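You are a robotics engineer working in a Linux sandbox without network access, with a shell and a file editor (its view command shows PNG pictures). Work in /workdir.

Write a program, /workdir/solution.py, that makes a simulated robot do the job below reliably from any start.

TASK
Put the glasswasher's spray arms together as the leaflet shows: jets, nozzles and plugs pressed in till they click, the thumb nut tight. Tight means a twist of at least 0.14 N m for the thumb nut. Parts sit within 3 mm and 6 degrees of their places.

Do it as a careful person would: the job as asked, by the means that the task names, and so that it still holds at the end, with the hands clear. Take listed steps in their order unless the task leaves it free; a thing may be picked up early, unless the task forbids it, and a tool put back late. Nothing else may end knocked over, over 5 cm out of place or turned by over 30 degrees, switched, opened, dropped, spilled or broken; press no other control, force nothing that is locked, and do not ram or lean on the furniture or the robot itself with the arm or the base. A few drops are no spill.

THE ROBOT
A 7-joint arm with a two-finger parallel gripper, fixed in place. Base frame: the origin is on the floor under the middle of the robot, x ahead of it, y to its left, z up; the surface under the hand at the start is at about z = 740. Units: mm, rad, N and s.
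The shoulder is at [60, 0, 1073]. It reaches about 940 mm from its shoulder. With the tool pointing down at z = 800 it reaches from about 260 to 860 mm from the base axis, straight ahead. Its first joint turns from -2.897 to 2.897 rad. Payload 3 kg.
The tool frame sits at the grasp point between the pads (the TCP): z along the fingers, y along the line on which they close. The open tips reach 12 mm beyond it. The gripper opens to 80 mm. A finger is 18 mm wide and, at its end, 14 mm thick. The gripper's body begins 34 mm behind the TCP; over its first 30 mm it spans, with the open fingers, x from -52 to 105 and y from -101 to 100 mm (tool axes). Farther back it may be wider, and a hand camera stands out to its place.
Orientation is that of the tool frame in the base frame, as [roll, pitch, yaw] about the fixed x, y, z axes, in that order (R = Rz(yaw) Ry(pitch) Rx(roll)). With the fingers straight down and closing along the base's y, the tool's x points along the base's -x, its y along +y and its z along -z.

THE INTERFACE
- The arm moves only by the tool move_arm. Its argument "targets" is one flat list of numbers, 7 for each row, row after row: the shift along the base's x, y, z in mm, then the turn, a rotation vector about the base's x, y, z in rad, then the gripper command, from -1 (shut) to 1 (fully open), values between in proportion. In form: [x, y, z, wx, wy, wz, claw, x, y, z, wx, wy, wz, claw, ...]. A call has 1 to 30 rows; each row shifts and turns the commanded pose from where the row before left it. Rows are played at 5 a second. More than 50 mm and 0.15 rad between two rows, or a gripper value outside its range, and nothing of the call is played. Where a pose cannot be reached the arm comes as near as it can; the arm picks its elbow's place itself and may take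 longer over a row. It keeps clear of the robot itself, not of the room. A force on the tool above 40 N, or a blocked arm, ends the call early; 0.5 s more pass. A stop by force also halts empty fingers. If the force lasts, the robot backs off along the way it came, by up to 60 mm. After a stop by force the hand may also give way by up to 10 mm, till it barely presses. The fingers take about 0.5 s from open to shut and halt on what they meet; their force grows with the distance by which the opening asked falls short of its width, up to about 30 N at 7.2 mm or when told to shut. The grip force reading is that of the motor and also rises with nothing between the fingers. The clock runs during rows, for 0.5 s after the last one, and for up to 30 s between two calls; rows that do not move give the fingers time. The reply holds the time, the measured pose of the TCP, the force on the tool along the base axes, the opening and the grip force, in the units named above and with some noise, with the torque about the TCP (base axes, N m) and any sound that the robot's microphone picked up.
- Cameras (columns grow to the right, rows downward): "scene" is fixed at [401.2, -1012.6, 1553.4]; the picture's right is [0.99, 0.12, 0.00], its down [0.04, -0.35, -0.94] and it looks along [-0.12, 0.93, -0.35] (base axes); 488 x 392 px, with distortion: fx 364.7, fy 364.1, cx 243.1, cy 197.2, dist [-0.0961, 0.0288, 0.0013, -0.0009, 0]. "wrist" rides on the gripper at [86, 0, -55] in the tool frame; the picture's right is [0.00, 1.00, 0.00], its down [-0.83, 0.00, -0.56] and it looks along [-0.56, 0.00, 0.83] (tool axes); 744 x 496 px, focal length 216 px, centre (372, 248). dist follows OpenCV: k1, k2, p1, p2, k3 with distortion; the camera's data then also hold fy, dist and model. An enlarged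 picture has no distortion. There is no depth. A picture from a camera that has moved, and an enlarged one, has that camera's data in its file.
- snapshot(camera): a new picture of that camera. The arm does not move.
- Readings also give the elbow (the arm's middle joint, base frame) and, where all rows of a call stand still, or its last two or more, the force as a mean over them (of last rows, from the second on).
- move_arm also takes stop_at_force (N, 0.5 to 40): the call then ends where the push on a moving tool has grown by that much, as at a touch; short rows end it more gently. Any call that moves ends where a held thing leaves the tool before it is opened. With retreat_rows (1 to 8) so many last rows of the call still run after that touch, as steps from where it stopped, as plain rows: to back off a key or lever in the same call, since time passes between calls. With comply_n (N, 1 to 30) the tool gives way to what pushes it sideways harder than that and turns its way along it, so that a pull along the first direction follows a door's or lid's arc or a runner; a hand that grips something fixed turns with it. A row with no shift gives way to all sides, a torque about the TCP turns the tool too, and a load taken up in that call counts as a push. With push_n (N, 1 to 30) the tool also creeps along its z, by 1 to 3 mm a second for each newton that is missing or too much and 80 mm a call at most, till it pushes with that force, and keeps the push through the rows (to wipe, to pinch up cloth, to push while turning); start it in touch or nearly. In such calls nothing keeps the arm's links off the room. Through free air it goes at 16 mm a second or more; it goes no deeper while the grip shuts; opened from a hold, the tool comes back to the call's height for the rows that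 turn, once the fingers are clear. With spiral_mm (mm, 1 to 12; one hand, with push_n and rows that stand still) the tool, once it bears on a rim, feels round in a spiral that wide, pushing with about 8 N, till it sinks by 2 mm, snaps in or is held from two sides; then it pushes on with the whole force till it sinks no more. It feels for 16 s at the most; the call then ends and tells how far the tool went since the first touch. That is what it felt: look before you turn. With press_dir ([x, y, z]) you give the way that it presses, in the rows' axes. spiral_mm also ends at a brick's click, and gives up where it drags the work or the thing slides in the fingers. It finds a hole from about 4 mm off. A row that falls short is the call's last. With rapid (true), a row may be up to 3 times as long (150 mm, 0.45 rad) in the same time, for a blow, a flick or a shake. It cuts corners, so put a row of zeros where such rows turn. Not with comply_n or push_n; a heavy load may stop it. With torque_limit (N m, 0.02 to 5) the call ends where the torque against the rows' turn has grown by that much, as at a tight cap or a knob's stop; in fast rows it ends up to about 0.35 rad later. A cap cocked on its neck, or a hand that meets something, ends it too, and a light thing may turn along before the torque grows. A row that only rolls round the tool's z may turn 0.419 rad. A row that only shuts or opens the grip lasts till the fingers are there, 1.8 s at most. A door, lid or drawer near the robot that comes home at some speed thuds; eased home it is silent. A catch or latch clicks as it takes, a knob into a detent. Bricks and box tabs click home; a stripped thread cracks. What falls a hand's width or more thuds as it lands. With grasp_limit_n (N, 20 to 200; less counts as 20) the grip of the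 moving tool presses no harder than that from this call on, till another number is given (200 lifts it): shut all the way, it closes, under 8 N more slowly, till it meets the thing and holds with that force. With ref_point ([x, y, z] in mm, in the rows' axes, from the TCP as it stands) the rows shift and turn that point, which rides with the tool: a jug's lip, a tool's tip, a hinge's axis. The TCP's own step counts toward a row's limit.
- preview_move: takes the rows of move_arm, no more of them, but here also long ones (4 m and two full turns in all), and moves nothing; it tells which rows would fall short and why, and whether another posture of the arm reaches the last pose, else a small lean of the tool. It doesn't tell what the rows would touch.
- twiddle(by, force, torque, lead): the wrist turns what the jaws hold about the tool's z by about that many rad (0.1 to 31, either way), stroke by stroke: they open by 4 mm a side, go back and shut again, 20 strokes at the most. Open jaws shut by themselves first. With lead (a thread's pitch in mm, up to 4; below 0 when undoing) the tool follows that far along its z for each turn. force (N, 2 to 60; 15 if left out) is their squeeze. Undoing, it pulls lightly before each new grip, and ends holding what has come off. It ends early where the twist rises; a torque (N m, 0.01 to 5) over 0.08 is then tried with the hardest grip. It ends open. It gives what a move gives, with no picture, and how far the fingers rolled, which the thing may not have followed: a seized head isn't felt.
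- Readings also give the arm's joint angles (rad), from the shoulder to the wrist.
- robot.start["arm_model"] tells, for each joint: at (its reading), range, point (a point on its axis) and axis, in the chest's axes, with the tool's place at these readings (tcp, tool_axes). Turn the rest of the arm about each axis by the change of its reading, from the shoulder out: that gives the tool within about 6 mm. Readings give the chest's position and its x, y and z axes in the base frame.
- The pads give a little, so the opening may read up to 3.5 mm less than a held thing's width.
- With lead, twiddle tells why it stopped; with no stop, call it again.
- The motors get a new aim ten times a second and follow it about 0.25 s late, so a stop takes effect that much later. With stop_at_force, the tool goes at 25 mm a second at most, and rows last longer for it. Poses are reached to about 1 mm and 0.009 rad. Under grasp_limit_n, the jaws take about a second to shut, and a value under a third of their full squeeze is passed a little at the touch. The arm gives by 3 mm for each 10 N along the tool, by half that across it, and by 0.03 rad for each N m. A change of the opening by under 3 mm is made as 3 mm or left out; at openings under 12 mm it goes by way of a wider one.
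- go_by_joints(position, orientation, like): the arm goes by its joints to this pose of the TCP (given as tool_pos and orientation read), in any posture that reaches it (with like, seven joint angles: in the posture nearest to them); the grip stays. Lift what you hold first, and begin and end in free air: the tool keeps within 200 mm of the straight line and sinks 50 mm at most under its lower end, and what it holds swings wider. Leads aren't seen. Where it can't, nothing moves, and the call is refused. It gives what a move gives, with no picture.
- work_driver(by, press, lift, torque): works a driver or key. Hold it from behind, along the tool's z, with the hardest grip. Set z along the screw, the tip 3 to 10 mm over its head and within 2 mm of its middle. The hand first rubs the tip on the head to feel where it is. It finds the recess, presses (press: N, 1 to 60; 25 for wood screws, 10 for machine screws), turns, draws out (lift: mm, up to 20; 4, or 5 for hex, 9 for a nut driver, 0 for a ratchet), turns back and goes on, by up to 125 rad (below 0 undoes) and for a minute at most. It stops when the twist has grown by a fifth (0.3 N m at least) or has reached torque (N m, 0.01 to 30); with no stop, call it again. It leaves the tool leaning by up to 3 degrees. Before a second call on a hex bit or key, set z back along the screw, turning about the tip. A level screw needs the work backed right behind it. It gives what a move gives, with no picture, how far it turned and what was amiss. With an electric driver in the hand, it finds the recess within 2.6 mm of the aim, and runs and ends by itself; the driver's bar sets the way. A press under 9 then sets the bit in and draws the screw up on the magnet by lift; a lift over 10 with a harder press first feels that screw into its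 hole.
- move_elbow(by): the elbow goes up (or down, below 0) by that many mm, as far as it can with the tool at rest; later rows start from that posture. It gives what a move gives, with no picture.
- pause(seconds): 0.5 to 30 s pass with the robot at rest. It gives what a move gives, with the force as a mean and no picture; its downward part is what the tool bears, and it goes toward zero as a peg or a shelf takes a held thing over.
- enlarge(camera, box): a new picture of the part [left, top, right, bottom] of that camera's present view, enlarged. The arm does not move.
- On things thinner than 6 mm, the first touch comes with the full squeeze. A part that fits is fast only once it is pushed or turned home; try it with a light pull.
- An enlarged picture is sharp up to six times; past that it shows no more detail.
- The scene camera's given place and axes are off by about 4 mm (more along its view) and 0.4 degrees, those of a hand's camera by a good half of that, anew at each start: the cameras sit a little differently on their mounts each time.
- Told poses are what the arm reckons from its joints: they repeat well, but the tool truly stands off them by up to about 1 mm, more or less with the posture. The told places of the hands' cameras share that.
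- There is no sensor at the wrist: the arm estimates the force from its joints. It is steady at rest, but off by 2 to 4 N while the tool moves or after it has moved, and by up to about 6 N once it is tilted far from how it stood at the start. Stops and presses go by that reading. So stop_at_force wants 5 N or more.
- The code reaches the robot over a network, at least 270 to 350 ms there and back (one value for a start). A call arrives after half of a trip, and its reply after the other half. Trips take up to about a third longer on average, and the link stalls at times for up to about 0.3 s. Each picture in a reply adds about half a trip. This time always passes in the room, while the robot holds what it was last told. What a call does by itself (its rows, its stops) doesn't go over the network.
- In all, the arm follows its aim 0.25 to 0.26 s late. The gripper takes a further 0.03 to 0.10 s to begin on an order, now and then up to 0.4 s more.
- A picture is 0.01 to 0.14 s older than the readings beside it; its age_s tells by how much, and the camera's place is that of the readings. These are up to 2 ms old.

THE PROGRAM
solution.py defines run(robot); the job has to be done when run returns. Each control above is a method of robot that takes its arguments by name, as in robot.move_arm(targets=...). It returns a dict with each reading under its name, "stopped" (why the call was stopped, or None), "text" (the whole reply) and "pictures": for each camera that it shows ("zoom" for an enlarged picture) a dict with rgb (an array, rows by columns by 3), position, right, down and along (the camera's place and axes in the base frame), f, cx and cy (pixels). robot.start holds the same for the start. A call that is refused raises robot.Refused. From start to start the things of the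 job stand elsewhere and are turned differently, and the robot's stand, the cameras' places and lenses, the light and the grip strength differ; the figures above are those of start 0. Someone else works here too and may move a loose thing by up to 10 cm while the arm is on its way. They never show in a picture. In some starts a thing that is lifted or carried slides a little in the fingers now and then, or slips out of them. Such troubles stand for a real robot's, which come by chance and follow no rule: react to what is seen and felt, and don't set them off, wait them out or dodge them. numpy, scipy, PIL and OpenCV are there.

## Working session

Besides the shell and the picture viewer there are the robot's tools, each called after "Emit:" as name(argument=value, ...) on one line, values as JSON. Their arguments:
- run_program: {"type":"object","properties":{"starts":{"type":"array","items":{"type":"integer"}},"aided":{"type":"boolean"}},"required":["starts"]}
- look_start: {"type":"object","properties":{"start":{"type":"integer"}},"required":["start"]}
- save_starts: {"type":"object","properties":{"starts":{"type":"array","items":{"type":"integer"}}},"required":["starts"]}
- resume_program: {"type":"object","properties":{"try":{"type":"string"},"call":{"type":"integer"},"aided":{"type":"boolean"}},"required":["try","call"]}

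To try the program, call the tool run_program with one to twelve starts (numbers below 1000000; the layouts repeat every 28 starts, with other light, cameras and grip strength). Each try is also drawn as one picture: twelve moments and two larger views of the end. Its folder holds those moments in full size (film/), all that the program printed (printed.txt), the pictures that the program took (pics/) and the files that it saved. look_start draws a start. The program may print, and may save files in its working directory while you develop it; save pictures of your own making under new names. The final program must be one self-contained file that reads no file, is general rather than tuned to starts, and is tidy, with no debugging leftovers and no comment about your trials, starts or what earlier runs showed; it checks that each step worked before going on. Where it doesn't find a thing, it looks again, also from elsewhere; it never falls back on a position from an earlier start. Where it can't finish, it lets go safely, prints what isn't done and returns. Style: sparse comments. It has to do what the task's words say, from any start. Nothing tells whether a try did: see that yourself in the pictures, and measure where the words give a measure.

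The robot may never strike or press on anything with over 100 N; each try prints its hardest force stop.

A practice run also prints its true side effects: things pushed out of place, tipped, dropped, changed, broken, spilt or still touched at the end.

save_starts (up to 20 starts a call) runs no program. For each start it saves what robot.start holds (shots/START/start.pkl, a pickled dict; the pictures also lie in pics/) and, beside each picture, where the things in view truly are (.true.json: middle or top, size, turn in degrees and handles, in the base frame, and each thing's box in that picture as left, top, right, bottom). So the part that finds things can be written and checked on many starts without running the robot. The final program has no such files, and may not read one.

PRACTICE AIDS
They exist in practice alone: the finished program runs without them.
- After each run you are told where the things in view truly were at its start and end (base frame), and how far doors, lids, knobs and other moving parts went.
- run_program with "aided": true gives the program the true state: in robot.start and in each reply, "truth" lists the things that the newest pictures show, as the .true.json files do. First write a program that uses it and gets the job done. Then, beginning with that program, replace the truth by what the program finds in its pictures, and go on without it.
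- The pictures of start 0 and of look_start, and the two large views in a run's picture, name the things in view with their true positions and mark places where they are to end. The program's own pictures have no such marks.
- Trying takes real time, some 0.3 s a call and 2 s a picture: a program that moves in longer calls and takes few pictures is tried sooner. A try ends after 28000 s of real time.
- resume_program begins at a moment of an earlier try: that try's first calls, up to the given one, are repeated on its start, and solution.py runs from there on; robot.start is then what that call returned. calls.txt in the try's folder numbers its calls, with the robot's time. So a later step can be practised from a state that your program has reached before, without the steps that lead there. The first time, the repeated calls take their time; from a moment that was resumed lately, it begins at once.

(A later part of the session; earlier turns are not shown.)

```bash
cd /workdir; cat src/50_fit.py src/55_shade.py
```

```text
def visible_edges(thing, view, others=()):
    """World points, tangents and outward directions of the thing's edges that the view shows."""
    edges = thing.shape.edges
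    rays = thing.local(view.eye) - edges[:, 0]
    facing = (edges[:, 2:] * rays[:, None]).sum(-1) > 0
    edges = edges[(facing[:, 0] != facing[:, 1]) | (thing.shape.creases & facing.any(1))]
    points = thing.world(edges[:, 0])
    inside = view.sees(points)
    edges, points = edges[inside], points[inside]
    if len(points):
        steps = np.array([2.5, 5, 8, 12, 17, 23, 30, 40, 52])
        march = points[:, None] + unit(view.eye - points)[:, None] * steps[:, None]
        clear = distance_to([thing, *others], march, 1.0).min(1) > -0.3
        edges, points = edges[clear], points[clear]
    return points, edges[:, 1] @ thing.R.T, (edges[:, 2] + edges[:, 3]) @ thing.R.T


def match_edges(thing, view, reach, others=()):
    """For each shown edge: its point, the normal of its sight plane, the picture's offset (mm) and its weight."""
    points, tangents, outward = visible_edges(thing, view, others)
    if len(points) < 4:
        return np.zeros((0, 3)), np.zeros((0, 3)), np.zeros(0), np.zeros(0), np.zeros(0)
    normals = unit(np.cross(points - view.eye, tangents))
    normals *= np.where((normals * outward).sum(1) < 0, -1, 1)[:, None]
    uv, along = view.project(points), unit(view.project(points + 0.1 * tangents) - view.project(points))
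    across = along[:, ::-1] * [1, -1]
    scale = ((view.project(points + 0.1 * normals) - uv) * across).sum(1) * 10
    across, scale = across * np.sign(scale)[:, None], np.abs(scale) + 1e-6
    span = np.maximum(reach * scale, 2.0)
    ticks = np.linspace(-1, 1, 2 * int(np.clip(span.mean(), 4, 16)) + 1)
    line = uv[:, None] + (span[:, None] * ticks)[..., None] * across[:, None]
    gap = (np.maximum(1.0, span * (ticks[1] - ticks[0]))[:, None] * across)[:, None]
    inner, outer = view.sample("rgb", line - gap), view.sample("rgb", line + gap)
    contrast = norm(inner - outer) / (0.02 + 0.02 * norm(inner + outer))
    best = np.argmax(np.sqrt(np.maximum(contrast, 0)) * (1 - 0.4 * ticks ** 2), 1)
    rows, middle = np.arange(len(best)), np.clip(best, 1, len(ticks) - 2)
    a, b, c = (contrast[rows, middle + k] for k in (-1, 0, 1))
    shift = np.clip((c - a) / np.maximum(4 * b - 2 * a - 2 * c, 1e-6), -1, 1)
    offset = (ticks[middle] + shift * (ticks[1] - ticks[0])) * span / scale
    return points, normals, offset, ramp(b, 0.4, 1.2) * (best == middle), 1 / scale


def fit(thing, views, reaches, slack, others=(), axes=np.eye(3), anchor=None):
    """Moves the thing onto its edges in the views; slack is the prior spread in mm and rad along axes."""
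    anchor = anchor or Thing(thing.shape, thing.pos, thing.R)
    turn = np.kron(np.eye(2), axes)
    prior = turn @ np.diag(1 / np.square(slack)) @ turn.T
    support = 0.0
    for reach in reaches:
        matches = [match_edges(thing, view, reach, others) for view in views]
        points, normals, offset, weight, pixel = (np.concatenate(m) for m in zip(*matches))
        if len(points) < 12:
            support = 0.0
            break
        jac = np.hstack([normals, np.cross(points - thing.pos, normals)])
        drift = np.r_[thing.pos - anchor.pos, rotvec(thing.R @ anchor.R.T)]
        noise, step = np.hypot(0.15, 0.4 * pixel), np.zeros(6)
        for width in (reach / 2, reach / 4, reach / 6):
            w = weight / (1 + ((offset - jac @ step) / np.maximum(width, noise)) ** 2) ** 2 / (3 * noise) ** 2
            step = np.linalg.solve(jac.T * w @ jac + prior, jac.T @ (w * offset) - prior @ drift)
        thing.pos, thing.R = thing.pos + step[:3], rot(step[3:]) @ thing.R
        support = np.mean(weight * (np.abs(offset - jac @ step) < 0.35 + 0.8 * pixel))
    thing.support = support
    return thing


def level(shift, lift=0.01, spin=1e-5, lean=1e-5):
    return np.array([shift, shift, lift, lean, lean, spin])


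def calibrate(lens, views, rack, others):
    """Finds the camera's mounting error from the rack as seen from several sides."""
    prior = np.diag(1 / np.square(np.r_[level(20, 0.5, 0.2, 0.003), 1.0, 1.0, 1.0, 3.0, 3.0, 3.0, 1.0]))
    start = Thing(rack.shape, at_height(rack.pos, RACK_Z), rack.R)
    for reach in (12, 10, 8, 6, 5, 4, 3, 2, 1.5, 1, 1):
        rows = []
        for view in views:
            points, normals, offset, weight, pixel = match_edges(rack, view, reach, others)
            camera = [np.cross(points - view.eye, normals) @ view.axes / 200, normals @ view.axes]
            rows.append(np.column_stack([normals, np.cross(points - rack.pos, normals), -np.hstack(camera), pixel,
                                         offset, weight, np.hypot(0.2, 0.3 * pixel)]))
        rows = np.vstack(rows)
        jac, (offset, weight, noise) = rows[:, :13], rows[:, 13:].T
        drift, step = np.r_[rack.pos - start.pos, rotvec(rack.R @ start.R.T), lens.error, 0], np.zeros(13)
        for width in (reach / 2, reach / 3, reach / 4):
            w = weight / (1 + ((offset - jac @ step) / np.maximum(width, 1.5 * noise)) ** 2) ** 2 / (6 * noise) ** 2
            step = np.linalg.solve(jac.T * w @ jac + prior, jac.T @ (w * offset) - prior @ drift)
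        rack.pos, rack.R, lens.error = rack.pos + step[:3], rot(step[3:6]) @ rack.R, lens.error + step[6:12]
        for view in views:
            view.mount(lens.error)
    rack.support = np.mean(weight * (np.abs(offset - jac @ step) < 2 * noise))


def head_middle(part):
    return part.world(sum(part.shape.band) / 2 * UP)


def cast(part, origins, rays):
    """Where rays meet a push-fit part: how far along, the outward normal, and the share of its colour."""
    (x, y, z), (dx, dy, dz) = (np.moveaxis(v, -1, 0).astype(np.float32) for v in (part.local(origins), rays @ part.R))
    flat, mixed, square = dx * dx + dy * dy, x * dx + y * dy, x * x + y * y
    depth, face = np.full(x.shape, np.inf, np.float32), np.zeros(x.shape, int)
    profile = part.shape.profile
    with np.errstate(all="ignore"):
        for k, ((r0, z0), (r1, z1)) in enumerate(zip(profile, profile[1:])):
            if z0 == z1:
                t = (z0 - z) / dz
                hit = square + t * (2 * mixed + t * flat) < max(r0, r1) ** 2
            else:
                slope = (r1 - r0) / (z1 - z0)
                r = r0 + slope * (z - z0)
                a, b = flat - (slope * dz) ** 2, mixed - slope * r * dz
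                t = (-b - np.sqrt(b * b - a * (square - r * r))) / a
                hit = np.abs(z + t * dz - (z0 + z1) / 2) < (z1 - z0) / 2
            hit &= t < depth
            depth, face = np.where(hit, t, depth), np.where(hit, k, face)
    solid = np.isfinite(depth)
    depth = np.where(solid, depth, 0)
    x, y = x + depth * dx, y + depth * dy
    radius = np.hypot(x, y) + 1e-6
    run, rise = np.moveaxis(unit(np.diff(profile, axis=0))[face], -1, 0)
    normals = np.stack([rise * x / radius, rise * y / radius, -run], -1) @ part.R.T
    return solid, depth, normals, solid & ~((face == len(profile) - 2) & (radius < part.shape.orifice))


class Window:
    """Small patches of some views round one place, against which a shaded push-fit part is fitted."""

    def __init__(self, shape, middle, views, others, step=1.2):
        lines = np.arange(-24, 24.01, step)
        square = np.stack(np.meshgrid(lines, lines), -1)
        jitter = np.random.default_rng(0).uniform(-0.3, 0.3, square.shape) * step
        depths = np.r_[-60:-24:4, -24:21:1.5, 21:140:7]
        alike = [thing for thing in others if thing.shape.colour == shape.colour]
        self.step, patches = step, []
        for view in views:
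            frame = frame_about(unit(middle - view.eye))
            spots = middle + square @ frame[:, :2].T
            wanted = view.sees(spots) & (norm(square) < 24.5)
            if wanted[norm(square) < 12].mean() > 0.25:
                rays = unit(spots - view.eye)
                march = spots[..., None, :] + rays[..., None, :] * depths[:, None]
                wanted &= distance_to(alike, march, 3.0).min(-1) > 2
                cover = np.where(distance_to(others, march[:, :, :39], 1.0) < 0, depths[:39] - 0.7, 99.0).min(-1)
                seen = cv2.GaussianBlur(view.sample(shape.colour, view.project(spots))[..., 0], (0, 0), 0.7)
                blur = np.hypot(0.7, 1.2 * view.depth(middle) / view.f / step)
                strength = np.percentile(seen[norm(square) < 12], 75) + 0.15
                patches.append((frame, spots + jitter @ frame[:, :2].T, rays, wanted, cover, seen / strength, blur))
        self.count = len(patches)
        if patches:
            self.frames, self.spots, self.rays, self.wanted, self.cover, self.seen, self.blurs = map(np.array, zip(*patches))

    def compare(self, part):
        """The misfit of each pixel, and its slopes against shifts and turns of the part."""
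        solid, depth, normals, coloured = cast(part, self.spots, self.rays)
        rise = (self.spots[..., 2] + depth * self.rays[..., 2] - head_middle(part)[2]) / 10
        shading = np.stack([np.ones_like(rise), *np.moveaxis(normals, -1, 0), rise * (1 - normals[..., 2])], -1)
        layers = np.concatenate([coloured[..., None] * shading, np.stack([solid, depth], -1)], -1).astype(np.float32)
        layers = np.array([cv2.GaussianBlur(layer, (0, 0), blur) for layer, blur in zip(layers, self.blurs)])
        depth = layers[..., 6] / (layers[..., 5] + 1e-3)
        shown = self.wanted * ramp(self.cover - depth, -1, 1)
        basis = (layers[..., :5] * shown[..., None]).reshape(self.count, -1, 5)
        ridge = np.diag([1.0, 8, 8, 3, 3]) / self.step ** 2
        light = np.linalg.solve(basis.transpose(0, 2, 1) @ basis + ridge, basis.transpose(0, 2, 1)
                                @ self.seen.reshape(self.count, -1, 1) + ridge @ [[0.7], [0], [0], [0.2], [0.2]])
        drawn = (layers[..., :5] @ light[:, None])[..., 0]
        down, right = np.gradient(drawn, self.step, axis=(1, 2))
        frames = self.frames[:, None, None]
        slope = -shown[..., None] * (right[..., None] * frames[..., 0] + down[..., None] * frames[..., 1])
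        slope -= (slope * self.rays).sum(-1, keepdims=True) * frames[..., 2]
        lever = self.spots + depth[..., None] * self.rays - head_middle(part)
        misfit = self.seen * self.wanted - drawn * shown
        return misfit.ravel(), np.concatenate([slope, np.cross(lever, slope)], -1).reshape(-1, 6)

    def detail(self, patches):
        return np.sum((patches - 0.7 * ndimage.gaussian_filter(patches, 2.5 / self.step, axes=(1, 2))) ** 2)

    def fit(self, part, rounds, slack, axes=np.eye(3)):
        """Moves the part to where it explains most of its colour; that share is its support."""
        part.support = 0.0
        if not self.count:
            return part
        turn, drift = np.kron(np.eye(2), axes), np.zeros(6)
        prior = turn @ np.diag(1 / np.square(slack)) @ turn.T
        for _ in range(rounds):
            misfit, jac = self.compare(part)
            weighted = jac.T * (2 * self.step ** 2 / (1 + (misfit / 0.4) ** 2))
            spin = np.r_[0, 0, 0, 100 * part.axis]
            step = np.linalg.solve(weighted @ jac + prior + np.outer(spin, spin), 1.5 * weighted @ misfit - prior @ drift)
            step /= max(1, norm(step[:3]) / 4, norm(step[3:]) / 0.3)
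            middle, drift = head_middle(part), drift + step
            part.pos, part.R = middle + step[:3] + rot(step[3:]) @ (part.pos - middle), rot(step[3:]) @ part.R
        misfit = self.compare(part)[0].reshape(self.seen.shape)
        part.support = 1 - self.detail(misfit) / (self.detail(self.seen * self.wanted) + 1)
        return part
```

```bash
cd /workdir; cat src/70_find.py src/80_bench.py
```

```text
def balance(view, pixels):
    """Sets the colour gains so that these neutral pixels come out as a grey of 1."""
    view.lens.gain = (1 / np.maximum(np.median(pixels.reshape(-1, 3), axis=0), 1)).astype(np.float32)
    view.maps.clear()


def correlate(field, grid, points, weights, yaw):
    """The weighted sum of the field under a pattern of points, for every place of the pattern."""
    cells = np.rint(points[:, :2] @ rot_z(yaw - grid.yaw)[:2, :2].T / grid.step).astype(int)
    half = np.abs(cells).max(0) + 1
    kernel = np.zeros(2 * half[::-1] + 1, np.float32)
    np.add.at(kernel, (cells[:, 1] + half[1], cells[:, 0] + half[0]), weights)
    return cv2.filter2D(field.astype(np.float32), -1, kernel, borderType=cv2.BORDER_CONSTANT)


def peaks(scores, count, apart):
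    """The best places in a stack of score maps, as (score, layer, cell)."""
    best, layer, found = scores.max(0), scores.argmax(0), []
    for _ in range(count):
        row, column = np.unravel_index(best.argmax(), best.shape)
        found.append((best[row, column], layer[row, column], (column, row)))
        cv2.circle(best, (int(column), int(row)), int(apart), -9.0, -1)
    return found


def colour_field(views, name, grid, z):
    free = [view.flatten("free", grid, z) for view in views]
    total = sum(np.minimum(view.flatten(name, grid, z), 1) * f for view, f in zip(views, free))
    return total / np.maximum(sum(free), min(2, len(views)))


def edge_field(views, grid, z):
    """Edge directions on the plane z as doubled angles, averaged over the views."""
    total, seen = np.zeros((2, *grid.shape), np.float32), 0
    for view in views:
        image = np.log(view.flatten("rgb", grid, z) + 0.2)
        free = cv2.erode(view.flatten("free", grid, z), np.ones((3, 3), np.uint8)) > 0.99
        gx, gy = cv2.Sobel(image, -1, 1, 0), cv2.Sobel(image, -1, 0, 1)
        total += np.stack([(gx * gx - gy * gy).sum(2), 2 * (gx * gy).sum(2)]) * free / ((gx * gx + gy * gy).sum(2) + 0.3)
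        seen = seen + free
    return [cv2.GaussianBlur(part / np.maximum(seen, min(2, len(views))), (0, 0), 0.7) for part in total]


def edge_scores(shape, views, grid, z, yaws):
    """How well the shape's upper edges lie on picture edges, at every place and yaw."""
    edges = shape.edges[shape.creases | (shape.edges[:, 3, 2] > 0.99)]
    heights = np.round(edges[:, 0, 2] / 2) * 2
    scores = np.zeros((len(yaws), *grid.shape), np.float32)
    for height in np.unique(heights):
        points, tangents = edges[heights == height, 0], edges[heights == height, 1]
        if len(points) > 0.1 * len(edges):
            cos, sin = edge_field(views, grid, z + points[:, 2].mean())
            for score, yaw in zip(scores, yaws):
                twice = 2 * (bearing(tangents) + yaw - grid.yaw)
                score -= correlate(cos, grid, points, np.cos(twice), yaw) + correlate(sin, grid, points, np.sin(twice), yaw)
    return scores / len(edges)


def find_trays(view):
    grid, yaws = Grid(view.eye, 1100, 7.0), np.radians(np.arange(0, 180, 4))
    green = colour_field([view], "green", grid, TRAY_Z + 4)
    rim = TRAY.edges[TRAY.edges[:, 0, 2] > 0]
    points = np.vstack([rim[:, 0] - 9 * rim[:, 2], rim[:, 0] + 14 * rim[:, 2]])
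    scores = np.array([correlate(green, grid, points, np.repeat([1, -1], len(rim)) / len(rim), yaw) for yaw in yaws])
    trays = []
    for score, layer, cell in peaks(scores, 2, 220 / grid.step):
        pos, yaw = grid.world(cell, TABLE_Z), yaws[layer]
        if score > 0.55:
            trays.append(Thing(TRAY, pos, rot_z(yaw + np.pi * (heading(yaw + np.pi / 2) @ pos < 0))))
    return trays


def ring_tone(thing, views):
    """The share of a ring's top face that shows its colour."""
    shape, shares = thing.shape, []
    points = thing.world(heading(np.arange(16) * np.pi / 8) * (shape.radius + shape.bore) / 2 + shape.high * UP)
    for view in views:
        shares += list(view.sample(shape.colour, view.project(points))[view.sees(points), 0].clip(0, 1))
    return np.mean(shares) if shares else 0.0


def find_level(shape, views, grid, heights, yaws=(0.0,), others=(), count=3):
    """The best match of an upright shape that rests near one of the heights, or None."""
    scores = np.concatenate([edge_scores(shape, views, grid, z, yaws) for z in heights])
    if shape.colour:
        face = heading(np.arange(24) * np.pi / 12) * (shape.radius + shape.bore) / 2
        tone = colour_field(views, shape.colour, grid, np.mean(heights) + shape.high)
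        scores = (np.maximum(scores, 0) + 0.1) * correlate(tone, grid, face, 1 / 24, 0.0)
    found = []
    for _, layer, cell in peaks(scores, count, 12 / grid.step):
        thing = Thing(shape, grid.world(cell, heights[layer // len(yaws)]), rot_z(yaws[layer % len(yaws)]))
        fit(thing, views, (5, 3, 2, 1.5, 1), level(10, 3, 0.1 if len(yaws) > 1 else 1e-5), others)
        if shape.colour:
            thing.support *= ring_tone(thing, views)
        found.append(thing)
    best = max(found, key=lambda thing: thing.support)
    return best if best.support > 0.3 else None


def find_leaflet(views, middle, yaw):
    """The leaning card, from the bright foot line nearest the front."""
    grid, yaws = Grid(middle, (420, 260), 3.0, yaw), yaw + np.radians(np.arange(-20, 21, 1.5))
    foot = np.outer(np.linspace(-208, 208, 120), [1.0, 0.0])
    steps = []
    for view in views:
        light = cv2.dilate(np.log(view.flatten("grey", grid, TABLE_Z + 2) + 0.2), np.ones((2, 2), np.uint8))
        free = cv2.erode(view.flatten("free", grid, TABLE_Z + 2), np.ones((13, 3), np.uint8)) > 0.99
        front = np.roll(ndimage.median_filter(light, (7, 1)), 5, 0)
        behind = np.roll(ndimage.median_filter(light, (5, 1)), -3, 0)
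        green = cv2.dilate(view.flatten("green", grid, TABLE_Z + 2), np.ones((9, 3), np.uint8))
        steps.append(np.where(free, np.clip((behind - front) / 0.25, -1, 1) * (1 - green), np.nan))
    field = np.nan_to_num(np.fmin.reduce(steps))
    ends = np.outer(np.r_[-250:-220:3, 220:250:3], [1.0, 0.0])
    weights = np.r_[np.ones(len(foot)), -np.ones(len(ends))] / len(foot)
    scores = np.array([correlate(field, grid, np.vstack([foot, ends]), weights, y) for y in yaws])
    score, layer, cell = peaks(ndimage.uniform_filter1d(scores, 3, 1), 1, 1)[0]
    if score > 0.4:
        return Thing(LEAFLET, grid.world(cell, TABLE_Z), rot_z(yaws[layer]) @ rot([np.pi / 2 - LEAFLET_LEAN, 0, 0]))
    return None


def find_heaps(views, grid):
    """Large blue patches, such as a cloth, as tall blocks."""
    blue = (colour_field(views, "blue", grid, TABLE_Z + 25) > 0.3).astype(np.uint8)
    blue = cv2.morphologyEx(blue, cv2.MORPH_OPEN, np.ones((int(55 / grid.step),) * 2, np.uint8))
    heaps = []
    for contour in cv2.findContours(blue, cv2.RETR_EXTERNAL, cv2.CHAIN_APPROX_SIMPLE)[0]:
        corner, size = np.reshape(cv2.boundingRect(contour), (2, 2))
        shape = Shape().block(size * grid.step / 2 + 15, 30, 0, 170)
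        heaps.append(Thing(shape, grid.world(corner + size / 2, TABLE_Z), grid.axes))
    return heaps


FREE_POSE = np.array([8.0, 8.0, 8.0, 0.6, 0.6, 0.6])
START_AXES = np.vstack([heading(np.arange(n) * 2 * np.pi / n + tilt) * np.sin(tilt) + UP * np.cos(tilt)
                        for n, tilt in ((6, 0.7), (8, np.pi / 2), (5, 2.4))])


def fit_any_way(shape, middle, views, others):
    """The likeliest resting pose of a push-fit part whose head lies about middle."""
    coarse = Window(shape, middle, views, others, 2.0)
    rough = [coarse.fit(Thing(shape, middle - 5 * axis, frame_about(axis)), 4, FREE_POSE) for axis in START_AXES]
    rough.sort(key=lambda part: -part.support)
    middle, probes, trials = head_middle(rough[0]), skin(shape.blocks, 3.0), []
    window = Window(shape, middle, views, others, 1.0)

    def judge(part, solids, bonus):
        gap = abs(distance_to(solids, part.world(probes), 9.0).min()) if solids else 0.0
        trials.append((np.log(1 - min(part.support, 0.999)) - bonus + 0.12 * max(gap - 1.2, 0), part))

    for part in rough[:4]:
        judge(window.fit(part, 6, FREE_POSE), [TABLE, *others], 0.0)
    for floor in (TABLE_Z, TRAY_Z, TRAY_Z + 7, RACK_Z):
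        for axis, rise in ((UP, STEM), (-UP, shape.high)):
            if abs(floor + rise + 6 * axis[2] - middle[2]) < 9:
                part = Thing(shape, at_height(middle, floor + rise), frame_about(axis))
                judge(window.fit(part, 4, level(8, 0.15)), [TABLE, *others], 0.1)
    for rack in (thing for thing in others if thing.shape is RACK):
        for hole in rack.world(RACK.holes):
            if norm(hole + 7 * UP - middle) < 9:
                judge(window.fit(Thing(shape, hole), 3, level(1.5, 0.15)), [], 0.15)
    return min(trials, key=lambda trial: trial[0])[1]


def nearby(things, point, reach=50.0):
    return [thing for thing in things if thing is not TABLE and thing.distance(point) < reach]


def find_push_fits(shape, views, grid, others, count, top=44.0):
    """Parts of one colour, from where the views agree on that colour; the other things are left out."""
    heights = TABLE_Z + np.arange(2, top, 3.0)
    volume = np.array([colour_field(views, shape.colour, grid, z) for z in heights]) ** 2
    volume = ndimage.uniform_filter(volume, [3, *[int(1.3 * shape.radius / grid.step)] * 2], mode="constant")
    volume -= ndimage.uniform_filter(volume.max(0), int(70 / grid.step))
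    solids, found = [thing for thing in others if thing.shape not in (TRAY, RACK, TABLE.shape, HUB, *ARMS)], []

    def estimate(middle, rest):
        shown = [view for view in views if view.sees(middle)]
        part = fit_any_way(shape, middle, shown, nearby(others + rest, middle))
        part.views = shown
        part.support *= len(shown) > 1 and distance_to(solids + rest, head_middle(part), 5.0) > 3
        return part

    for score, layer, cell in peaks(volume, count + 14, 1.5 * shape.radius / grid.step):
        middle = grid.world(cell, heights[layer])
        if score > 0.1 and len(found) < count + 2 and distance_to(solids + found, middle, 5.0) > 3:
            found += [part for part in [estimate(middle, found)] if part.support > 0.45]
    for k, part in enumerate(found):
        rest = found[:k] + found[k + 1:]
        if nearby(rest, head_middle(part), 32):
            found[k] = estimate(head_middle(part), rest)
    return sorted((part for part in found if part.support > 0.7), key=lambda part: -part.support)[:count]


TOUR = ((0.0, 0.5, 430), (-1.4, 0.5, 420), (-1.4, -0.4, 200), (1.6, -0.4, 200), (1.6, 0.5, 420), (3.0, 0.3, 430))
SCAN = ((0.0, 0.65), (-1.4, 0.6), (1.5, 0.6), (0.1, -0.35), (2.9, 0.45))


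def box(middle, half, yaw=0.0, height=40.0):
    return Thing(Shape().block(half, 0, 0, height), at_height(middle, TABLE_Z), rot_z(yaw))


class Bench:
    """What is known about the things on the table, and the looking that keeps it up to date."""

    def __init__(self, hand):
        self.hand, self.foot = hand, at_height(hand.arm.shoulder, 0)
        self.fixtures, self.trays, self.rack = [TABLE], [], None
        self.loose, self.wanted, self.missed_at = [], dict(KIT), None
        self.stand, self.mounted = None, []

    def placed(self, part):
        return part.moved(self.stand.pos, self.stand.R)

    def things(self, *but):
        every = self.fixtures + self.loose + [self.placed(part) for part in self.mounted]
        return [thing for thing in every if thing not in but]

    def add_mounted(self, part):
        self.mounted.append(part)
        self.stand.shape = merged(self.mounted)

    def go_to_see(self, middle, yaw, slant, distance):
        try:
            self.hand.travel(self.things(), *sight_pose(middle, bearing(middle - self.foot) + yaw, slant, distance))
        except Retry:
            return False
        return True

    def find_both_trays(self):
        hand, trays = self.hand, []
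        first = bearing(hand.pos - self.foot)
        for turn in (0, -0.5, 0.5, -1.0, 1.0, -1.6, -2.2):
            try:
                hand.travel([TABLE], self.foot + 420 * heading(first + turn) + 1240 * UP, tool_frame(first + turn, 0.05))
            except Retry:
                continue
            view = hand.look()
            balance(view, view.raw[465:])
            trays += [tray for tray in find_trays(view) if all(norm(tray.pos - other.pos) > 150 for other in trays)]
            if len(trays) == 2:
                return view, sorted(trays, key=lambda tray: wrap(bearing(tray.pos - self.foot) - first))
        raise GiveUp("the two trays were not found")

    def survey(self):
        hand = self.hand
        wide, (parts_tray, arms_tray) = self.find_both_trays()
        between, yaw, back = (parts_tray.pos + arms_tray.pos) / 2, parts_tray.yaw, parts_tray.R[:, 1]
        wides, centres, hub, leaflet = [wide], [], None, None
        for middle, turn in (((between + arms_tray.pos) / 2, 0.0), (between, -0.7), (between, 0.7)):
            if not (hub and leaflet) and self.go_to_see(middle, turn, 0.3, 540):
                wides.append(hand.look())
                centres.append(hand.look(box(between + 110 * back, 260, yaw).corners()))
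                hub = find_level(HUB, centres + wides, Grid(between, 300, 2.5, yaw), [TABLE_Z])
                leaflet = find_leaflet(centres + wides, between + 220 * back + 100 * parts_tray.R[:, 0], yaw)
        if not hub:
            raise GiveUp("the hub was not found")
        arm_views = [hand.look(box(arms_tray.pos, (150, 190), arms_tray.yaw).corners()), *wides]
        self.stand = hub
        self.add_mounted(Thing(HUB, np.zeros(3)))
        self.fixtures += [leaflet] * bool(leaflet) + find_heaps(wides, Grid(between + 200 * back, (700, 450), 6, yaw))
        rack = find_level(RACK, wides, Grid(parts_tray.pos, (170, 220), 3, yaw), [RACK_Z], yaw + np.radians(range(-10, 11, 2)))
        far, near, holes = [], [], rack.pos if rack else parts_tray.world(RACK_IN_TRAY)
        for turn, slant, distance in TOUR:
            if distance > 300 and self.go_to_see(parts_tray.pos, turn, slant, distance):
                far.append(hand.look(box(parts_tray.pos, (205, 250), yaw).corners()))
            elif distance < 300 and self.go_to_see(holes, turn, slant, distance):
                near.append(hand.look(box(holes, (130, 100), yaw).corners()))
        yaws = yaw + np.radians(np.r_[-10:11:2, 170:191:2])
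        self.rack = find_level(RACK, far[:1], Grid(parts_tray.pos, (170, 220), 2, yaw), [RACK_Z], yaws)
        if not self.rack:
            raise GiveUp("the rack was not found")
        calibrate(hand.lens, far + near, self.rack, [])
        for view in centres + arm_views:
            view.mount(hand.lens.error)
        square = rot_z(yaw + wrap(self.rack.yaw - yaw, np.pi))
        self.trays = [fit(Thing(TRAY, self.rack.pos - square @ RACK_IN_TRAY, square), far + near, (3, 2, 1), level(1, spin=0.01)),
                      fit(arms_tray, arm_views, (12, 8, 5, 3, 2), level(15, spin=0.1))]
        self.fixtures += [self.rack, *self.trays]
        self.stand = find_level(self.stand.shape, centres, Grid(hub.pos, 110, 2), [TABLE_Z]) or hub
        self.gather(arm_views, box(arms_tray.pos, (200, 240), arms_tray.yaw), ARMS)
        self.gather(far + near, box(parts_tray.pos, (290, 320), yaw), [shape for shape in KIT if shape not in ARMS])
        for shape in KIT:
            self.search(shape)

    def missing(self, shape):
        return self.wanted[shape] - sum(thing.shape is shape for thing in self.loose)

    def gather(self, views, area, shapes, top=44.0):
        """Finds afresh the loose things of these shapes in an area."""
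        half = area.shape.blocks[0, 3:5]
        self.loose = [thing for thing in self.loose
                      if thing.shape not in shapes or (np.abs(area.local(thing.pos)[:2]) > half - 15).any()]
        for shape in shapes:
            if self.missing(shape) <= 0 or not views:
                continue
            others = self.things()
            if shape.profile:
                found = find_push_fits(shape, views, Grid(area.pos, half, 2, area.yaw), others, self.missing(shape), top)
            elif shape in ARMS:
                found = [find_level(shape, views, Grid(area.pos, half + 120, 2.5, area.yaw), [TRAY_Z - 2],
                                    np.radians(np.arange(0, 180, 1.5)), others)]
            else:
                found = [find_level(shape, views, Grid(area.pos, half + 25, 1.5, area.yaw), [TABLE_Z, TRAY_Z, RACK_Z],
                                    others=others, count=5)]
            self.loose += [thing for thing in found if thing and thing.support > 0.45]

    def scan(self, middle, half, shapes=None):
        """Looks at an area from several sides and finds afresh what lies in it."""
        area, views = box(middle, half), []
        for turn, slant in SCAN:
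            if len(views) < 4 and self.go_to_see(area.pos + 12 * UP, turn, slant, 120 + 1.15 * half):
                views.append(self.hand.look(area.corners()))
        if len(views) > 1:
            self.follow_rack(views, area.pos, half + 30)
            self.gather(views, area, shapes or [shape for shape in KIT if shape not in ARMS], 125.0 if shapes else 44.0)

    def search(self, shape):
        """Looks over the table till no thing of this shape is missing."""
        places = [(self.missed_at, 170)] * (self.missed_at is not None)
        places += [(tray.pos + along * tray.R[:, 1], 200) for tray in self.trays[::-1 if shape in ARMS else 1] for along in (-90, 90)]
        places.insert(-2, (self.stand.pos, 230))
        for middle, half in places:
            if self.missing(shape) > 0:
                known, self.loose = self.loose, self.loose[:]
                self.scan(middle, half, [shape])
                self.loose += [thing for thing in known if thing not in self.loose and self.missing(shape) > 0
                               and all(norm(thing.pos - other.pos) > 15 for other in self.loose)]

    def follow_rack(self, views, point, reach):
        if self.rack.distance(point) < reach:
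            others = [thing for thing in self.loose if self.rack.distance(thing.pos) < 60]
            trial = fit(self.rack.copy(), views, (4, 2.5, 1.5, 1), level(3, spin=0.02), others)
            if trial.support > 0.55:
                tray = self.trays[0]
                tray.pos, tray.R = trial.world(self.rack.local(tray.pos)), trial.R @ self.rack.R.T @ tray.R
                self.rack.pos, self.rack.R = trial.pos, trial.R

    def follow_loose(self, part, views):
        """Brings a loose thing's pose up to date from close pictures; False where it isn't as believed."""
        shape, others = part.shape, nearby(self.things(part), part.pos, 170 if part.shape in ARMS else 60)
        if shape.profile:
            lean = 1e-5 if abs(part.axis[2]) > 0.99999 else 0.06
            trial = Window(shape, head_middle(part), views, others, 0.7).fit(part.copy(), 6, level(2, 0.4, lean, lean))
            good = trial.support > 0.75
        else:
            trial = fit(part.copy(), views, (5, 3, 2, 1.5, 1, 1), level(5, 0.7, 0.04 if shape in ARMS else 1e-5), others)
            good = trial.support > 0.5
        if good:
            part.pos, part.R, part.support = trial.pos, trial.R, trial.support
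        return good

    def follow_stand(self, views, held=()):
        """Brings the pose of the hub, and of what is on it, up to date from close pictures."""
        turning = any(part.shape is WASH_ARM for part in self.mounted)
        stand, best = self.stand, None
        for turn in (0, 0.07, -0.07, 0.15, -0.15) if turning else (0,):
            trial = Thing(stand.shape, stand.pos, rot_z(stand.yaw + turn))
            fit(trial, views, (5, 3, 2, 1.5, 1, 0.8), level(4, 1.0, 0.1 if turning else 1e-5, 0.003), held)
            best = trial if best is None or trial.support > best.support else best
            if best.support > 0.6:
                break
        if best.support > 0.42:
            self.stand = best
        return best.support > 0.42

    def find_stand(self):
        """Finds the hub afresh after it has been moved or turned."""
        turning = any(part.shape is WASH_ARM for part in self.mounted)
        yaws = self.stand.yaw + (np.radians(np.arange(-90, 90, 2)) if turning else np.zeros(1))
        views, area = [], box(self.stand.pos, 210, height=130)
        for turn in (0.0, -1.3, 1.3):
            if self.go_to_see(self.stand.pos + 70 * UP, turn, 0.4, 380):
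                views.append(self.hand.look(area.corners()))
                found = find_level(self.stand.shape, views, Grid(area.pos, 290, 2.5), [TABLE_Z], yaws, count=5)
                if found and found.support > 0.45:
                    self.stand = found
                    return
        raise Retry("the hub was not found")
```

```bash
cd /workdir; cat dev/trace.py dev/lib.py dev/lg.sh dev/build.sh dev/ed.py; cat /tmp/only_survey.py; ls runs/019_start20 | head -30
```

```text
# ---- development tracing
import pickle, time, traceback, functools
np.set_printoptions(precision=2, suppress=True, linewidth=220)
_L = []
def log(*a):
    if not _L: _L.append(open('log.txt', 'w'))
    print(*a, file=_L[0], flush=True)
def _nm(t): return getattr(t.shape, 'name', 'x')
def _ds(t): return f"{_nm(t)} {t.pos.round(1)} t{np.degrees(np.arccos(np.clip(t.axis[2], -1, 1))):.0f} s{t.support:.2f}"
_S = SimpleNamespace(n=0, clock=0, calls=0, job=None, pics=0)
def _wrap(cls, name, after=None, before=None):
    f = getattr(cls, name)
    @functools.wraps(f)
    def g(self, *a, **k):
        b = before(self, *a, **k) if before else None; t = time.process_time()
        try: r = f(self, *a, **k)
        except Retry as e:
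            if not getattr(e, 'told', 0): log(f'[{_S.calls}] RETRY in {name}: {e} | {_S.job.hand.pos} w{_S.job.hand.width} {_S.job.hand.stopped}'); e.told = 1
            raise
        if after:
            m = after(self, r, b, *a, **k)
            if m: log(f'[{_S.calls}] {name}:', m, f'({time.process_time() - t:.0f}s)' if time.process_time() - t > 3 else '')
        return r
    setattr(cls, name, g)
def _read(self, r, b, reply):
    _S.calls += 1; _S.clock = reply.get('clock', 0)
    h = [l for l in reply.get('text', '').split('\n') if 'heard' in l]
    if self.stopped or h: return f'{self.pos} F{self.force} w{self.width} {(self.stopped or "")[:70]} {h or ""}'
_wrap(Hand, 'read', _read)
def _look(self, v, b, *a):
    _S.calls += 1; v.n = _S.calls
    pickle.dump((self.pos, self.R, self.width, v.told, v.f, v.centre, self.lens.error, self.lens.gain, cv2.imencode('.jpg', v.raw[..., ::-1], [1, 97])[1], _world()), open(f'v{v.n:04d}.pkl', 'wb'))
_SH = {**{s: s.name for s in (*KIT, HUB)}, TRAY: 'tray', RACK: 'rack', LEAFLET: 'leaflet', TABLE.shape: 'table'}
def _pk(t): return t and (_SH.get(t.shape, t.shape.blocks), t.pos, t.R)
def _world():
    B = _S.job.bench
    return dict(fixtures=[_pk(t) for t in B.fixtures], loose=[_pk(t) for t in B.loose], mounted=[_pk(t) for t in B.mounted], stand=_pk(B.stand), load=_pk(B.hand.load), wanted={s.name: n for s, n in B.wanted.items()}, q=B.hand.q, err=B.hand.lens.error, gain=B.hand.lens.gain)
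_wrap(Hand, 'look', _look)
def _survey(self, r, b):
    pickle.dump(_world(), open('world.pkl', 'wb'))
    return f'clock {_S.clock} cal {self.hand.lens.error} rack s{self.rack.support:.2f} hub {self.stand.pos} s{self.stand.support:.2f} fixtures {len(self.fixtures)} missing {[s.name for s in KIT if self.missing(s)]}\n  ' + '\n  '.join(_ds(t) for t in self.loose)
_wrap(Bench, 'survey', _survey)
_wrap(Bench, 'scan', lambda s, r, b, m, h, *a: f'{m} {h} new: {[_ds(t) for t in s.loose if t not in b]} gone: {[_ds(t) for t in b if t not in s.loose]}', lambda s, *a: s.loose[:])
_wrap(Bench, 'follow_loose', lambda s, r, b, p, v: f'{r} d{p.pos - b.pos} a{np.degrees(norm(rotvec(p.R @ b.R.T))):.1f} s{p.support:.2f}', lambda s, p, v: p.copy())
_wrap(Bench, 'follow_stand', lambda s, r, b, *a: f'{r} d{s.stand.pos - b.pos} r{np.degrees(rotvec(s.stand.R @ b.R.T))} s{s.stand.support:.2f}', lambda s, *a: s.stand.copy())
_wrap(Bench, 'find_stand', lambda s, r, b: _ds(s.stand))
def _tl(R): return round(np.degrees(np.arctan2(R[2, 0], -R[2, 2])))
_wrap(Job, 'choose', lambda s, p, b, *a: f'===== clock {_S.clock} {_ds(p.part)} cost {p.cost:.2f} w{p.width} take tilt {_tl(p.part.R @ p.take_turn)} put tilt {_tl(p.target.R @ p.held.R.T)} held {p.held.pos} lift {p.lift} seat {p.seat.pos if p.seat else None} at {p.target.pos}')
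_wrap(Job, 'take', lambda s, r, b, p: f'w{s.hand.width}')
_wrap(Job, 'follow_load', lambda s, r, b, v: f'd{s.hand.load.pos - b.pos} r{np.degrees(rotvec(s.hand.load.R @ b.R.T))} s{s.hand.load.support:.2f}', lambda s, v: s.hand.load.copy())
_wrap(Job, 'bring', lambda s, r, b, p: f'height {s.height_over(p.seat):.1f} F{s.hand.force}')
_wrap(Job, 'seated', lambda s, r, b, *a: str(r))
_wrap(Job, 'press_home', lambda s, r, b, *a: str(r))
for _n in ('lay_aside', 'mount'): _wrap(Job, _n)
_init = Job.__init__
def _new(self, robot): _S.job = self; _S.calls = -1; _init(self, robot)
Job.__init__ = _new
_run = run
def run(robot):
    try: _run(robot)
    except Exception: log(traceback.format_exc()); print('EXCEPTION')
    log('END clock', _S.clock, 'cpu', round(time.process_time()))
import glob,json,pickle,time,os,sys
exec(''.join(open(f).read() for f in sorted(glob.glob('/workdir/src/*.py'))))
np.set_printoptions(precision=2,suppress=True,linewidth=200)
def load(f):
    c=json.load(open(f[:-4]+'.json')); c['rgb']=cv2.imread(f)[...,::-1].copy(); return c
def save(f,im):
    im=np.asarray(im)
    if im.dtype!=np.uint8: im=np.clip(im*140,0,255).astype(np.uint8)
    cv2.imwrite(f,im[...,::-1] if im.ndim==3 else im)
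def truth(s):
    seen={}
    for c in('scene','wrist'):
        for t in json.load(open(f'/workdir/shots/{s%28}/pics/000_{c}.true.json'))['things']: seen[(t['name'],tuple(t['centre']))]=t
    return list(seen.values())
def tile(ims,cols):
    h=max(i.shape[0] for i in ims); w=max(i.shape[1] for i in ims); out=np.zeros((h*-(-len(ims)//cols),w*cols,3),ims[0].dtype)
    for k,i in enumerate(ims): out[k//cols*h:k//cols*h+i.shape[0],k%cols*w:k%cols*w+i.shape[1]]=i if i.ndim==3 else i[...,None]
    return out
def draw(v,things,others=(),im=None,col=(255,0,255)):
    im=v.raw.copy() if im is None else im
    for t in things:
        for u in v.project(visible_edges(t,v,others)[0]): cv2.circle(im,tuple(np.round(u*8).astype(int)),6,col,-1,cv2.LINE_AA,3)
    return im
def dims(make,x,sets,reaches=(3,2,1.5,1,1,.7,.7,.5),lens=None,slack=level(20,1,.1,.003)):
    """sets: list of (thing, views)"""
    from scipy.spatial import cKDTree
    x=np.array(x,float); x0=x.copy(); n=len(x); z0=[t.pos.copy() for t,_ in sets]
    for reach in reaches:
        S=make(*x); P=[make(*(x+.004*np.eye(n)[i])) for i in range(n)]; T=cKDTree(S.edges[:,0]); J=[];O=[];W=[]
        N=n+6*len(sets)+6
        for k,(t,vs) in enumerate(sets):
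            t.shape=S
            for v in vs:
                p,m,o,w,px=match_edges(t,v,reach)
                if not len(p): continue
                i=T.query(t.local(p))[1]; j=np.zeros((len(p),N))
                for c,q in enumerate(P):
                    if len(q.edges)==len(S.edges): j[:,c]=(((q.edges[i,0]-S.edges[i,0])@t.R.T)*m).sum(1)/.004
                j[:,n+6*k:n+6*k+6]=np.c_[m,np.cross(p-t.pos,m)]
                if lens: j[:,-6:]=-np.c_[np.cross(p-v.eye,m)@v.axes/200,m@v.axes]
                J.append(j);O.append(o);W.append(w/np.hypot(.1,.3*px)**2/9)
        J,O,W=map(np.concatenate,(J,O,W)); s=np.zeros(N); pr=np.diag(1/np.r_[np.ones(n)*2,np.tile(slack,len(sets)),np.ones(6)]**2)
        d=np.r_[x-x0,np.concatenate([np.r_[t.pos-z,rotvec(t.R@rot_z(t.yaw).T)] for (t,_),z in zip(sets,z0)]),np.zeros(6)]
        for wd in(2,3,4):
            w=W/(1+((O-J@s)/(reach/wd))**2)**2; H=J.T*w@J+pr; s=np.linalg.solve(H,J.T@(w*O)-pr@d)
        x+=s[:n]
        for k,(t,vs) in enumerate(sets):
            t.pos=t.pos+s[n+6*k:n+6*k+3]; t.R=rot(s[n+6*k+3:n+6*k+6])@t.R
        if lens:
            lens.error=lens.error+s[-6:]
            for t,vs in sets:
                for v in vs: v.mount(lens.error)
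    print(make.__name__,dict(zip(make.__code__.co_varnames,np.round(x,2).tolist())),'sd',np.sqrt(np.diag(np.linalg.inv(H)))[:n],'med',np.median(abs(O)).round(3),[t.pos for t,_ in sets][:3],lens.error if lens else '')
    return x
def views(d,lens=None):
    L=lens or Lens(); out=[]
    for tag,pos,R,w,told,f,c,png in pickle.load(open(d+'/views.pkl','rb')):
        v=View(dict(rgb=cv2.imdecode(png,1),position=told[0],right=told[1][:,0],down=told[1][:,1],along=told[1][:,2],f=f,cx=c[0]+.5,cy=c[1]+.5),L)
        v.hide([Thing(fingers(w),pos,R),Thing(HAND_FRONT,pos,R)],2.5); v.tag=tag; v.hand=(pos,R,w); out.append(v)
    if lens is None: balance(out[0],out[0].raw[465:])
    return out
SH={s.name:s for s in(JET,PLUG,NOZZLE,BUSH,SPACER,WASHER,NUT,HUB,WASH_ARM,RINSE_ARM)}; SH.update(tray=TRAY,rack=RACK,leaflet=LEAFLET)
def crop(v,t,size=110,half=22,name=None,others=(),dots=True):
    c=head_middle(t) if hasattr(t.shape,'band') else t.pos; u=v.project(c); k=size/2/(half*v.f/max(v.depth(c),1))
    im=np.clip(v.raw*v.lens.gain*150,0,255).astype(np.uint8) if name is None else np.repeat((v.map(name)*255).astype(np.uint8)[...,None],3,2)
    M=np.array([[k,0,size/2-k*u[0]],[0,k,size/2-k*u[1]]]); im=cv2.warpAffine(im,M,(size,size),flags=cv2.INTER_CUBIC)
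    if dots:
      for p in v.project(visible_edges(t,v,others)[0]):
        p=np.round(M@np.r_[p,1]).astype(int)
        if 0<=p.min() and p.max()<size: im[p[1],p[0]]=(255,0,255) if t.shape.colour!='red' else (0,255,0)
    return im
SH.update(table=TABLE.shape)
def unpk(t):
    if t is None: return None
    if isinstance(t[0],str): return TABLE if t[0]=='table' else Thing(SH[t[0]],t[1],t[2])
    s=Shape(); s.blocks=t[0]; return Thing(s,t[1],t[2])
class Fake:
    class Refused(Exception): pass
    def __init__(s,n): s.start=pickle.load(open(f'/workdir/shots/{n%28}/start.pkl','rb'))
def job_from(W,n=0):
    J=Job(Fake(n)); B=J.bench; B.fixtures=[unpk(t) for t in W['fixtures']]; B.loose=[unpk(t) for t in W['loose']]
    B.trays=[t for t in B.fixtures if t.shape is TRAY]; B.rack=([t for t in B.fixtures if t.shape is RACK]+[None])[0]; B.stand=unpk(W['stand'])
    for t in W['mounted']: B.add_mounted(unpk(t))
    B.wanted={SH[k]:v for k,v in W['wanted'].items()}; J.hand.q=W['q']; J.hand.load=unpk(W['load']); J.hand.lens.error=W['err']; J.hand.lens.gain=W['gain']
    return J
def moment(d,n):
    pos,R,w,told,f,c,err,gain,jpg,W=pickle.load(open(f'/workdir/runs/{d}/v{n:04d}.pkl','rb'))
    J=job_from(W,int(d.split('start')[1].split('_')[0])); H=J.hand; H.pos,H.R,H.width=pos,R,w
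    v=View(dict(rgb=cv2.imdecode(jpg,1)[...,::-1].copy(),position=told[0],right=told[1][:,0],down=told[1][:,1],along=told[1][:,2],f=f,cx=c[0]+.5,cy=c[1]+.5),H.lens)
    v.hide([H.body(),Thing(HAND_FRONT,pos,R)],1.2); return J,v
def shots(d,a=0,b=9999): return [n for n in sorted(int(f[-8:-4]) for f in glob.glob(f'/workdir/runs/{d}/v*.pkl')) if a<=n<=b]
def overlay(d,n,dots=True):
    J,v=moment(d,n); B=J.bench; im=v.raw.copy()
    if dots:
        ld=[J.carried()] if J.hand.load else []
        im=draw(v,[B.stand,*[t for t in B.loose+B.fixtures if len(t.shape.edges)]],ld,im); im=draw(v,ld,(),im,(0,255,255))
    cv2.putText(im,str(n),(5,25),0,.9,(255,0,0),2); return im
def sheet(d,ns,cols=3,k=.6,dots=True): save('/workdir/pics/m.png',cv2.resize(tile([overlay(d,n,dots) for n in ns],cols),None,fx=k,fy=k,interpolation=cv2.INTER_AREA))
#!/bin/bash
# usage: lg.sh dir [from to] : brief log
f=/workdir/runs/$1/log.txt
if [ -n "$2" ]; then awk -v a=$2 -v b=$3 '{n=substr($1,2)+0} /^\[[0-9]+\]/ && n>=a && n<=b' $f; else grep -E "RETRY|scan:|False|END|Error|find_stand|seat None|thud|left the|File" $f; fi | sed 's/  */ /g; s/\[ /[/g; s/follow_//; s/stopped in row [0-9]*: the force on the tool changed[^|]*/TOUCH/; s/wash //g; s/rinse nozzle/nozzle/g; s/end plug/plug/g; s/===== //'"; s/'//g" | cut -c1-${W:-210}
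#!/bin/bash
cd /workdir; cat src/*.py dev/trace.py "$@" > solution.py; python3 -c "import ast;ast.parse(open('solution.py').read())"
def sub(f,a,b):
    f='/workdir/src/'+f if not f.startswith('/') else f
    s=open(f).read(); assert s.count(a)==1,(f,a[:60],s.count(a)); open(f,'w').write(s.replace(a,b))
def cut(f,a,b,new):
    """replace from marker a up to (not including) marker b; b None = end"""
    f='/workdir/src/'+f
    s=open(f).read(); assert s.count(a)==1,(f,a,s.count(a)); i=s.index(a); j=len(s) if b is None else s.index(b,i+1); open(f,'w').write(s[:i]+new+s[j:])
def _run(robot):
    job=Job(robot); job.bench.survey(); pickle.dump({k:robot.start[k] for k in robot.start if k not in('pictures','truth')},open('start.pkl','wb'))
calls.txt
film
film.png
log.txt
pics
printed.txt
solution.py
v0002.pkl
v0004.pkl
v0005.pkl
v0006.pkl
v0008.pkl
v0010.pkl
v0012.pkl
v0014.pkl
v0016.pkl
v0018.pkl
v0020.pkl
v0022.pkl
v0024.pkl
v0026.pkl
v0028.pkl
v0030.pkl
world.pkl
```

```bash
cd /workdir; tail -25 runs/019_start20/calls.txt | cut -c1-420; W=200 dev/lg.sh 019_start20 28 40; cat runs/019_start20/printed.txt | tail
```

```text
11 17.8 s go_by_joints
12 18.2 s enlarge
13 21.3 s go_by_joints
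14 21.7 s enlarge
15 24.5 s go_by_joints
16 24.9 s enlarge
17 27.6 s go_by_joints
18 28.0 s enlarge
19 63.2 s go_by_joints
20 63.6 s enlarge
21 67.3 s go_by_joints
22 67.6 s enlarge
23 74.0 s go_by_joints
24 74.4 s enlarge
25 77.0 s go_by_joints
26 77.3 s enlarge
27 93.5 s go_by_joints
28 93.9 s enlarge
29 97.2 s move_arm
30 97.5 s enlarge
31 100.6 s move_arm
32 101.9 s move_arm
33 103.6 s move_arm
34 105.1 s move_arm
35 110.6 s move_arm
[28] loose: True d[0.24 0.04 -0.01] a0.0 s1.00 
[30] loose: True d[0.12 -0.05 -0.15] a0.0 s1.00 
[34] take: w37.8 
[34] RETRY in bring: no way for the arm | [317.4 600.2 826. ] w37.8 None
[34] RETRY in bring: no way for the arm | [317.4 600.2 826. ] w37.8 None
[34] RETRY in bring: no way for the arm | [317.4 600.2 826. ] w37.8 None
[34] RETRY in bring: no way for the arm | [317.4 600.2 826. ] w37.8 None
[34] RETRY in bring: no way for the arm | [317.4 600.2 826. ] w37.8 None
[34] RETRY in bring: no way for the arm | [317.4 600.2 826. ] w37.8 None
[34] RETRY in bring: no way for the arm | [317.4 600.2 826. ] w37.8 None
[34] RETRY in bring: no way for the arm | [317.4 600.2 826. ] w37.8 None
[34] RETRY in bring: no way for the arm | [317.4 600.2 826. ] w37.8 None
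Not finished: no way for the arm.
```

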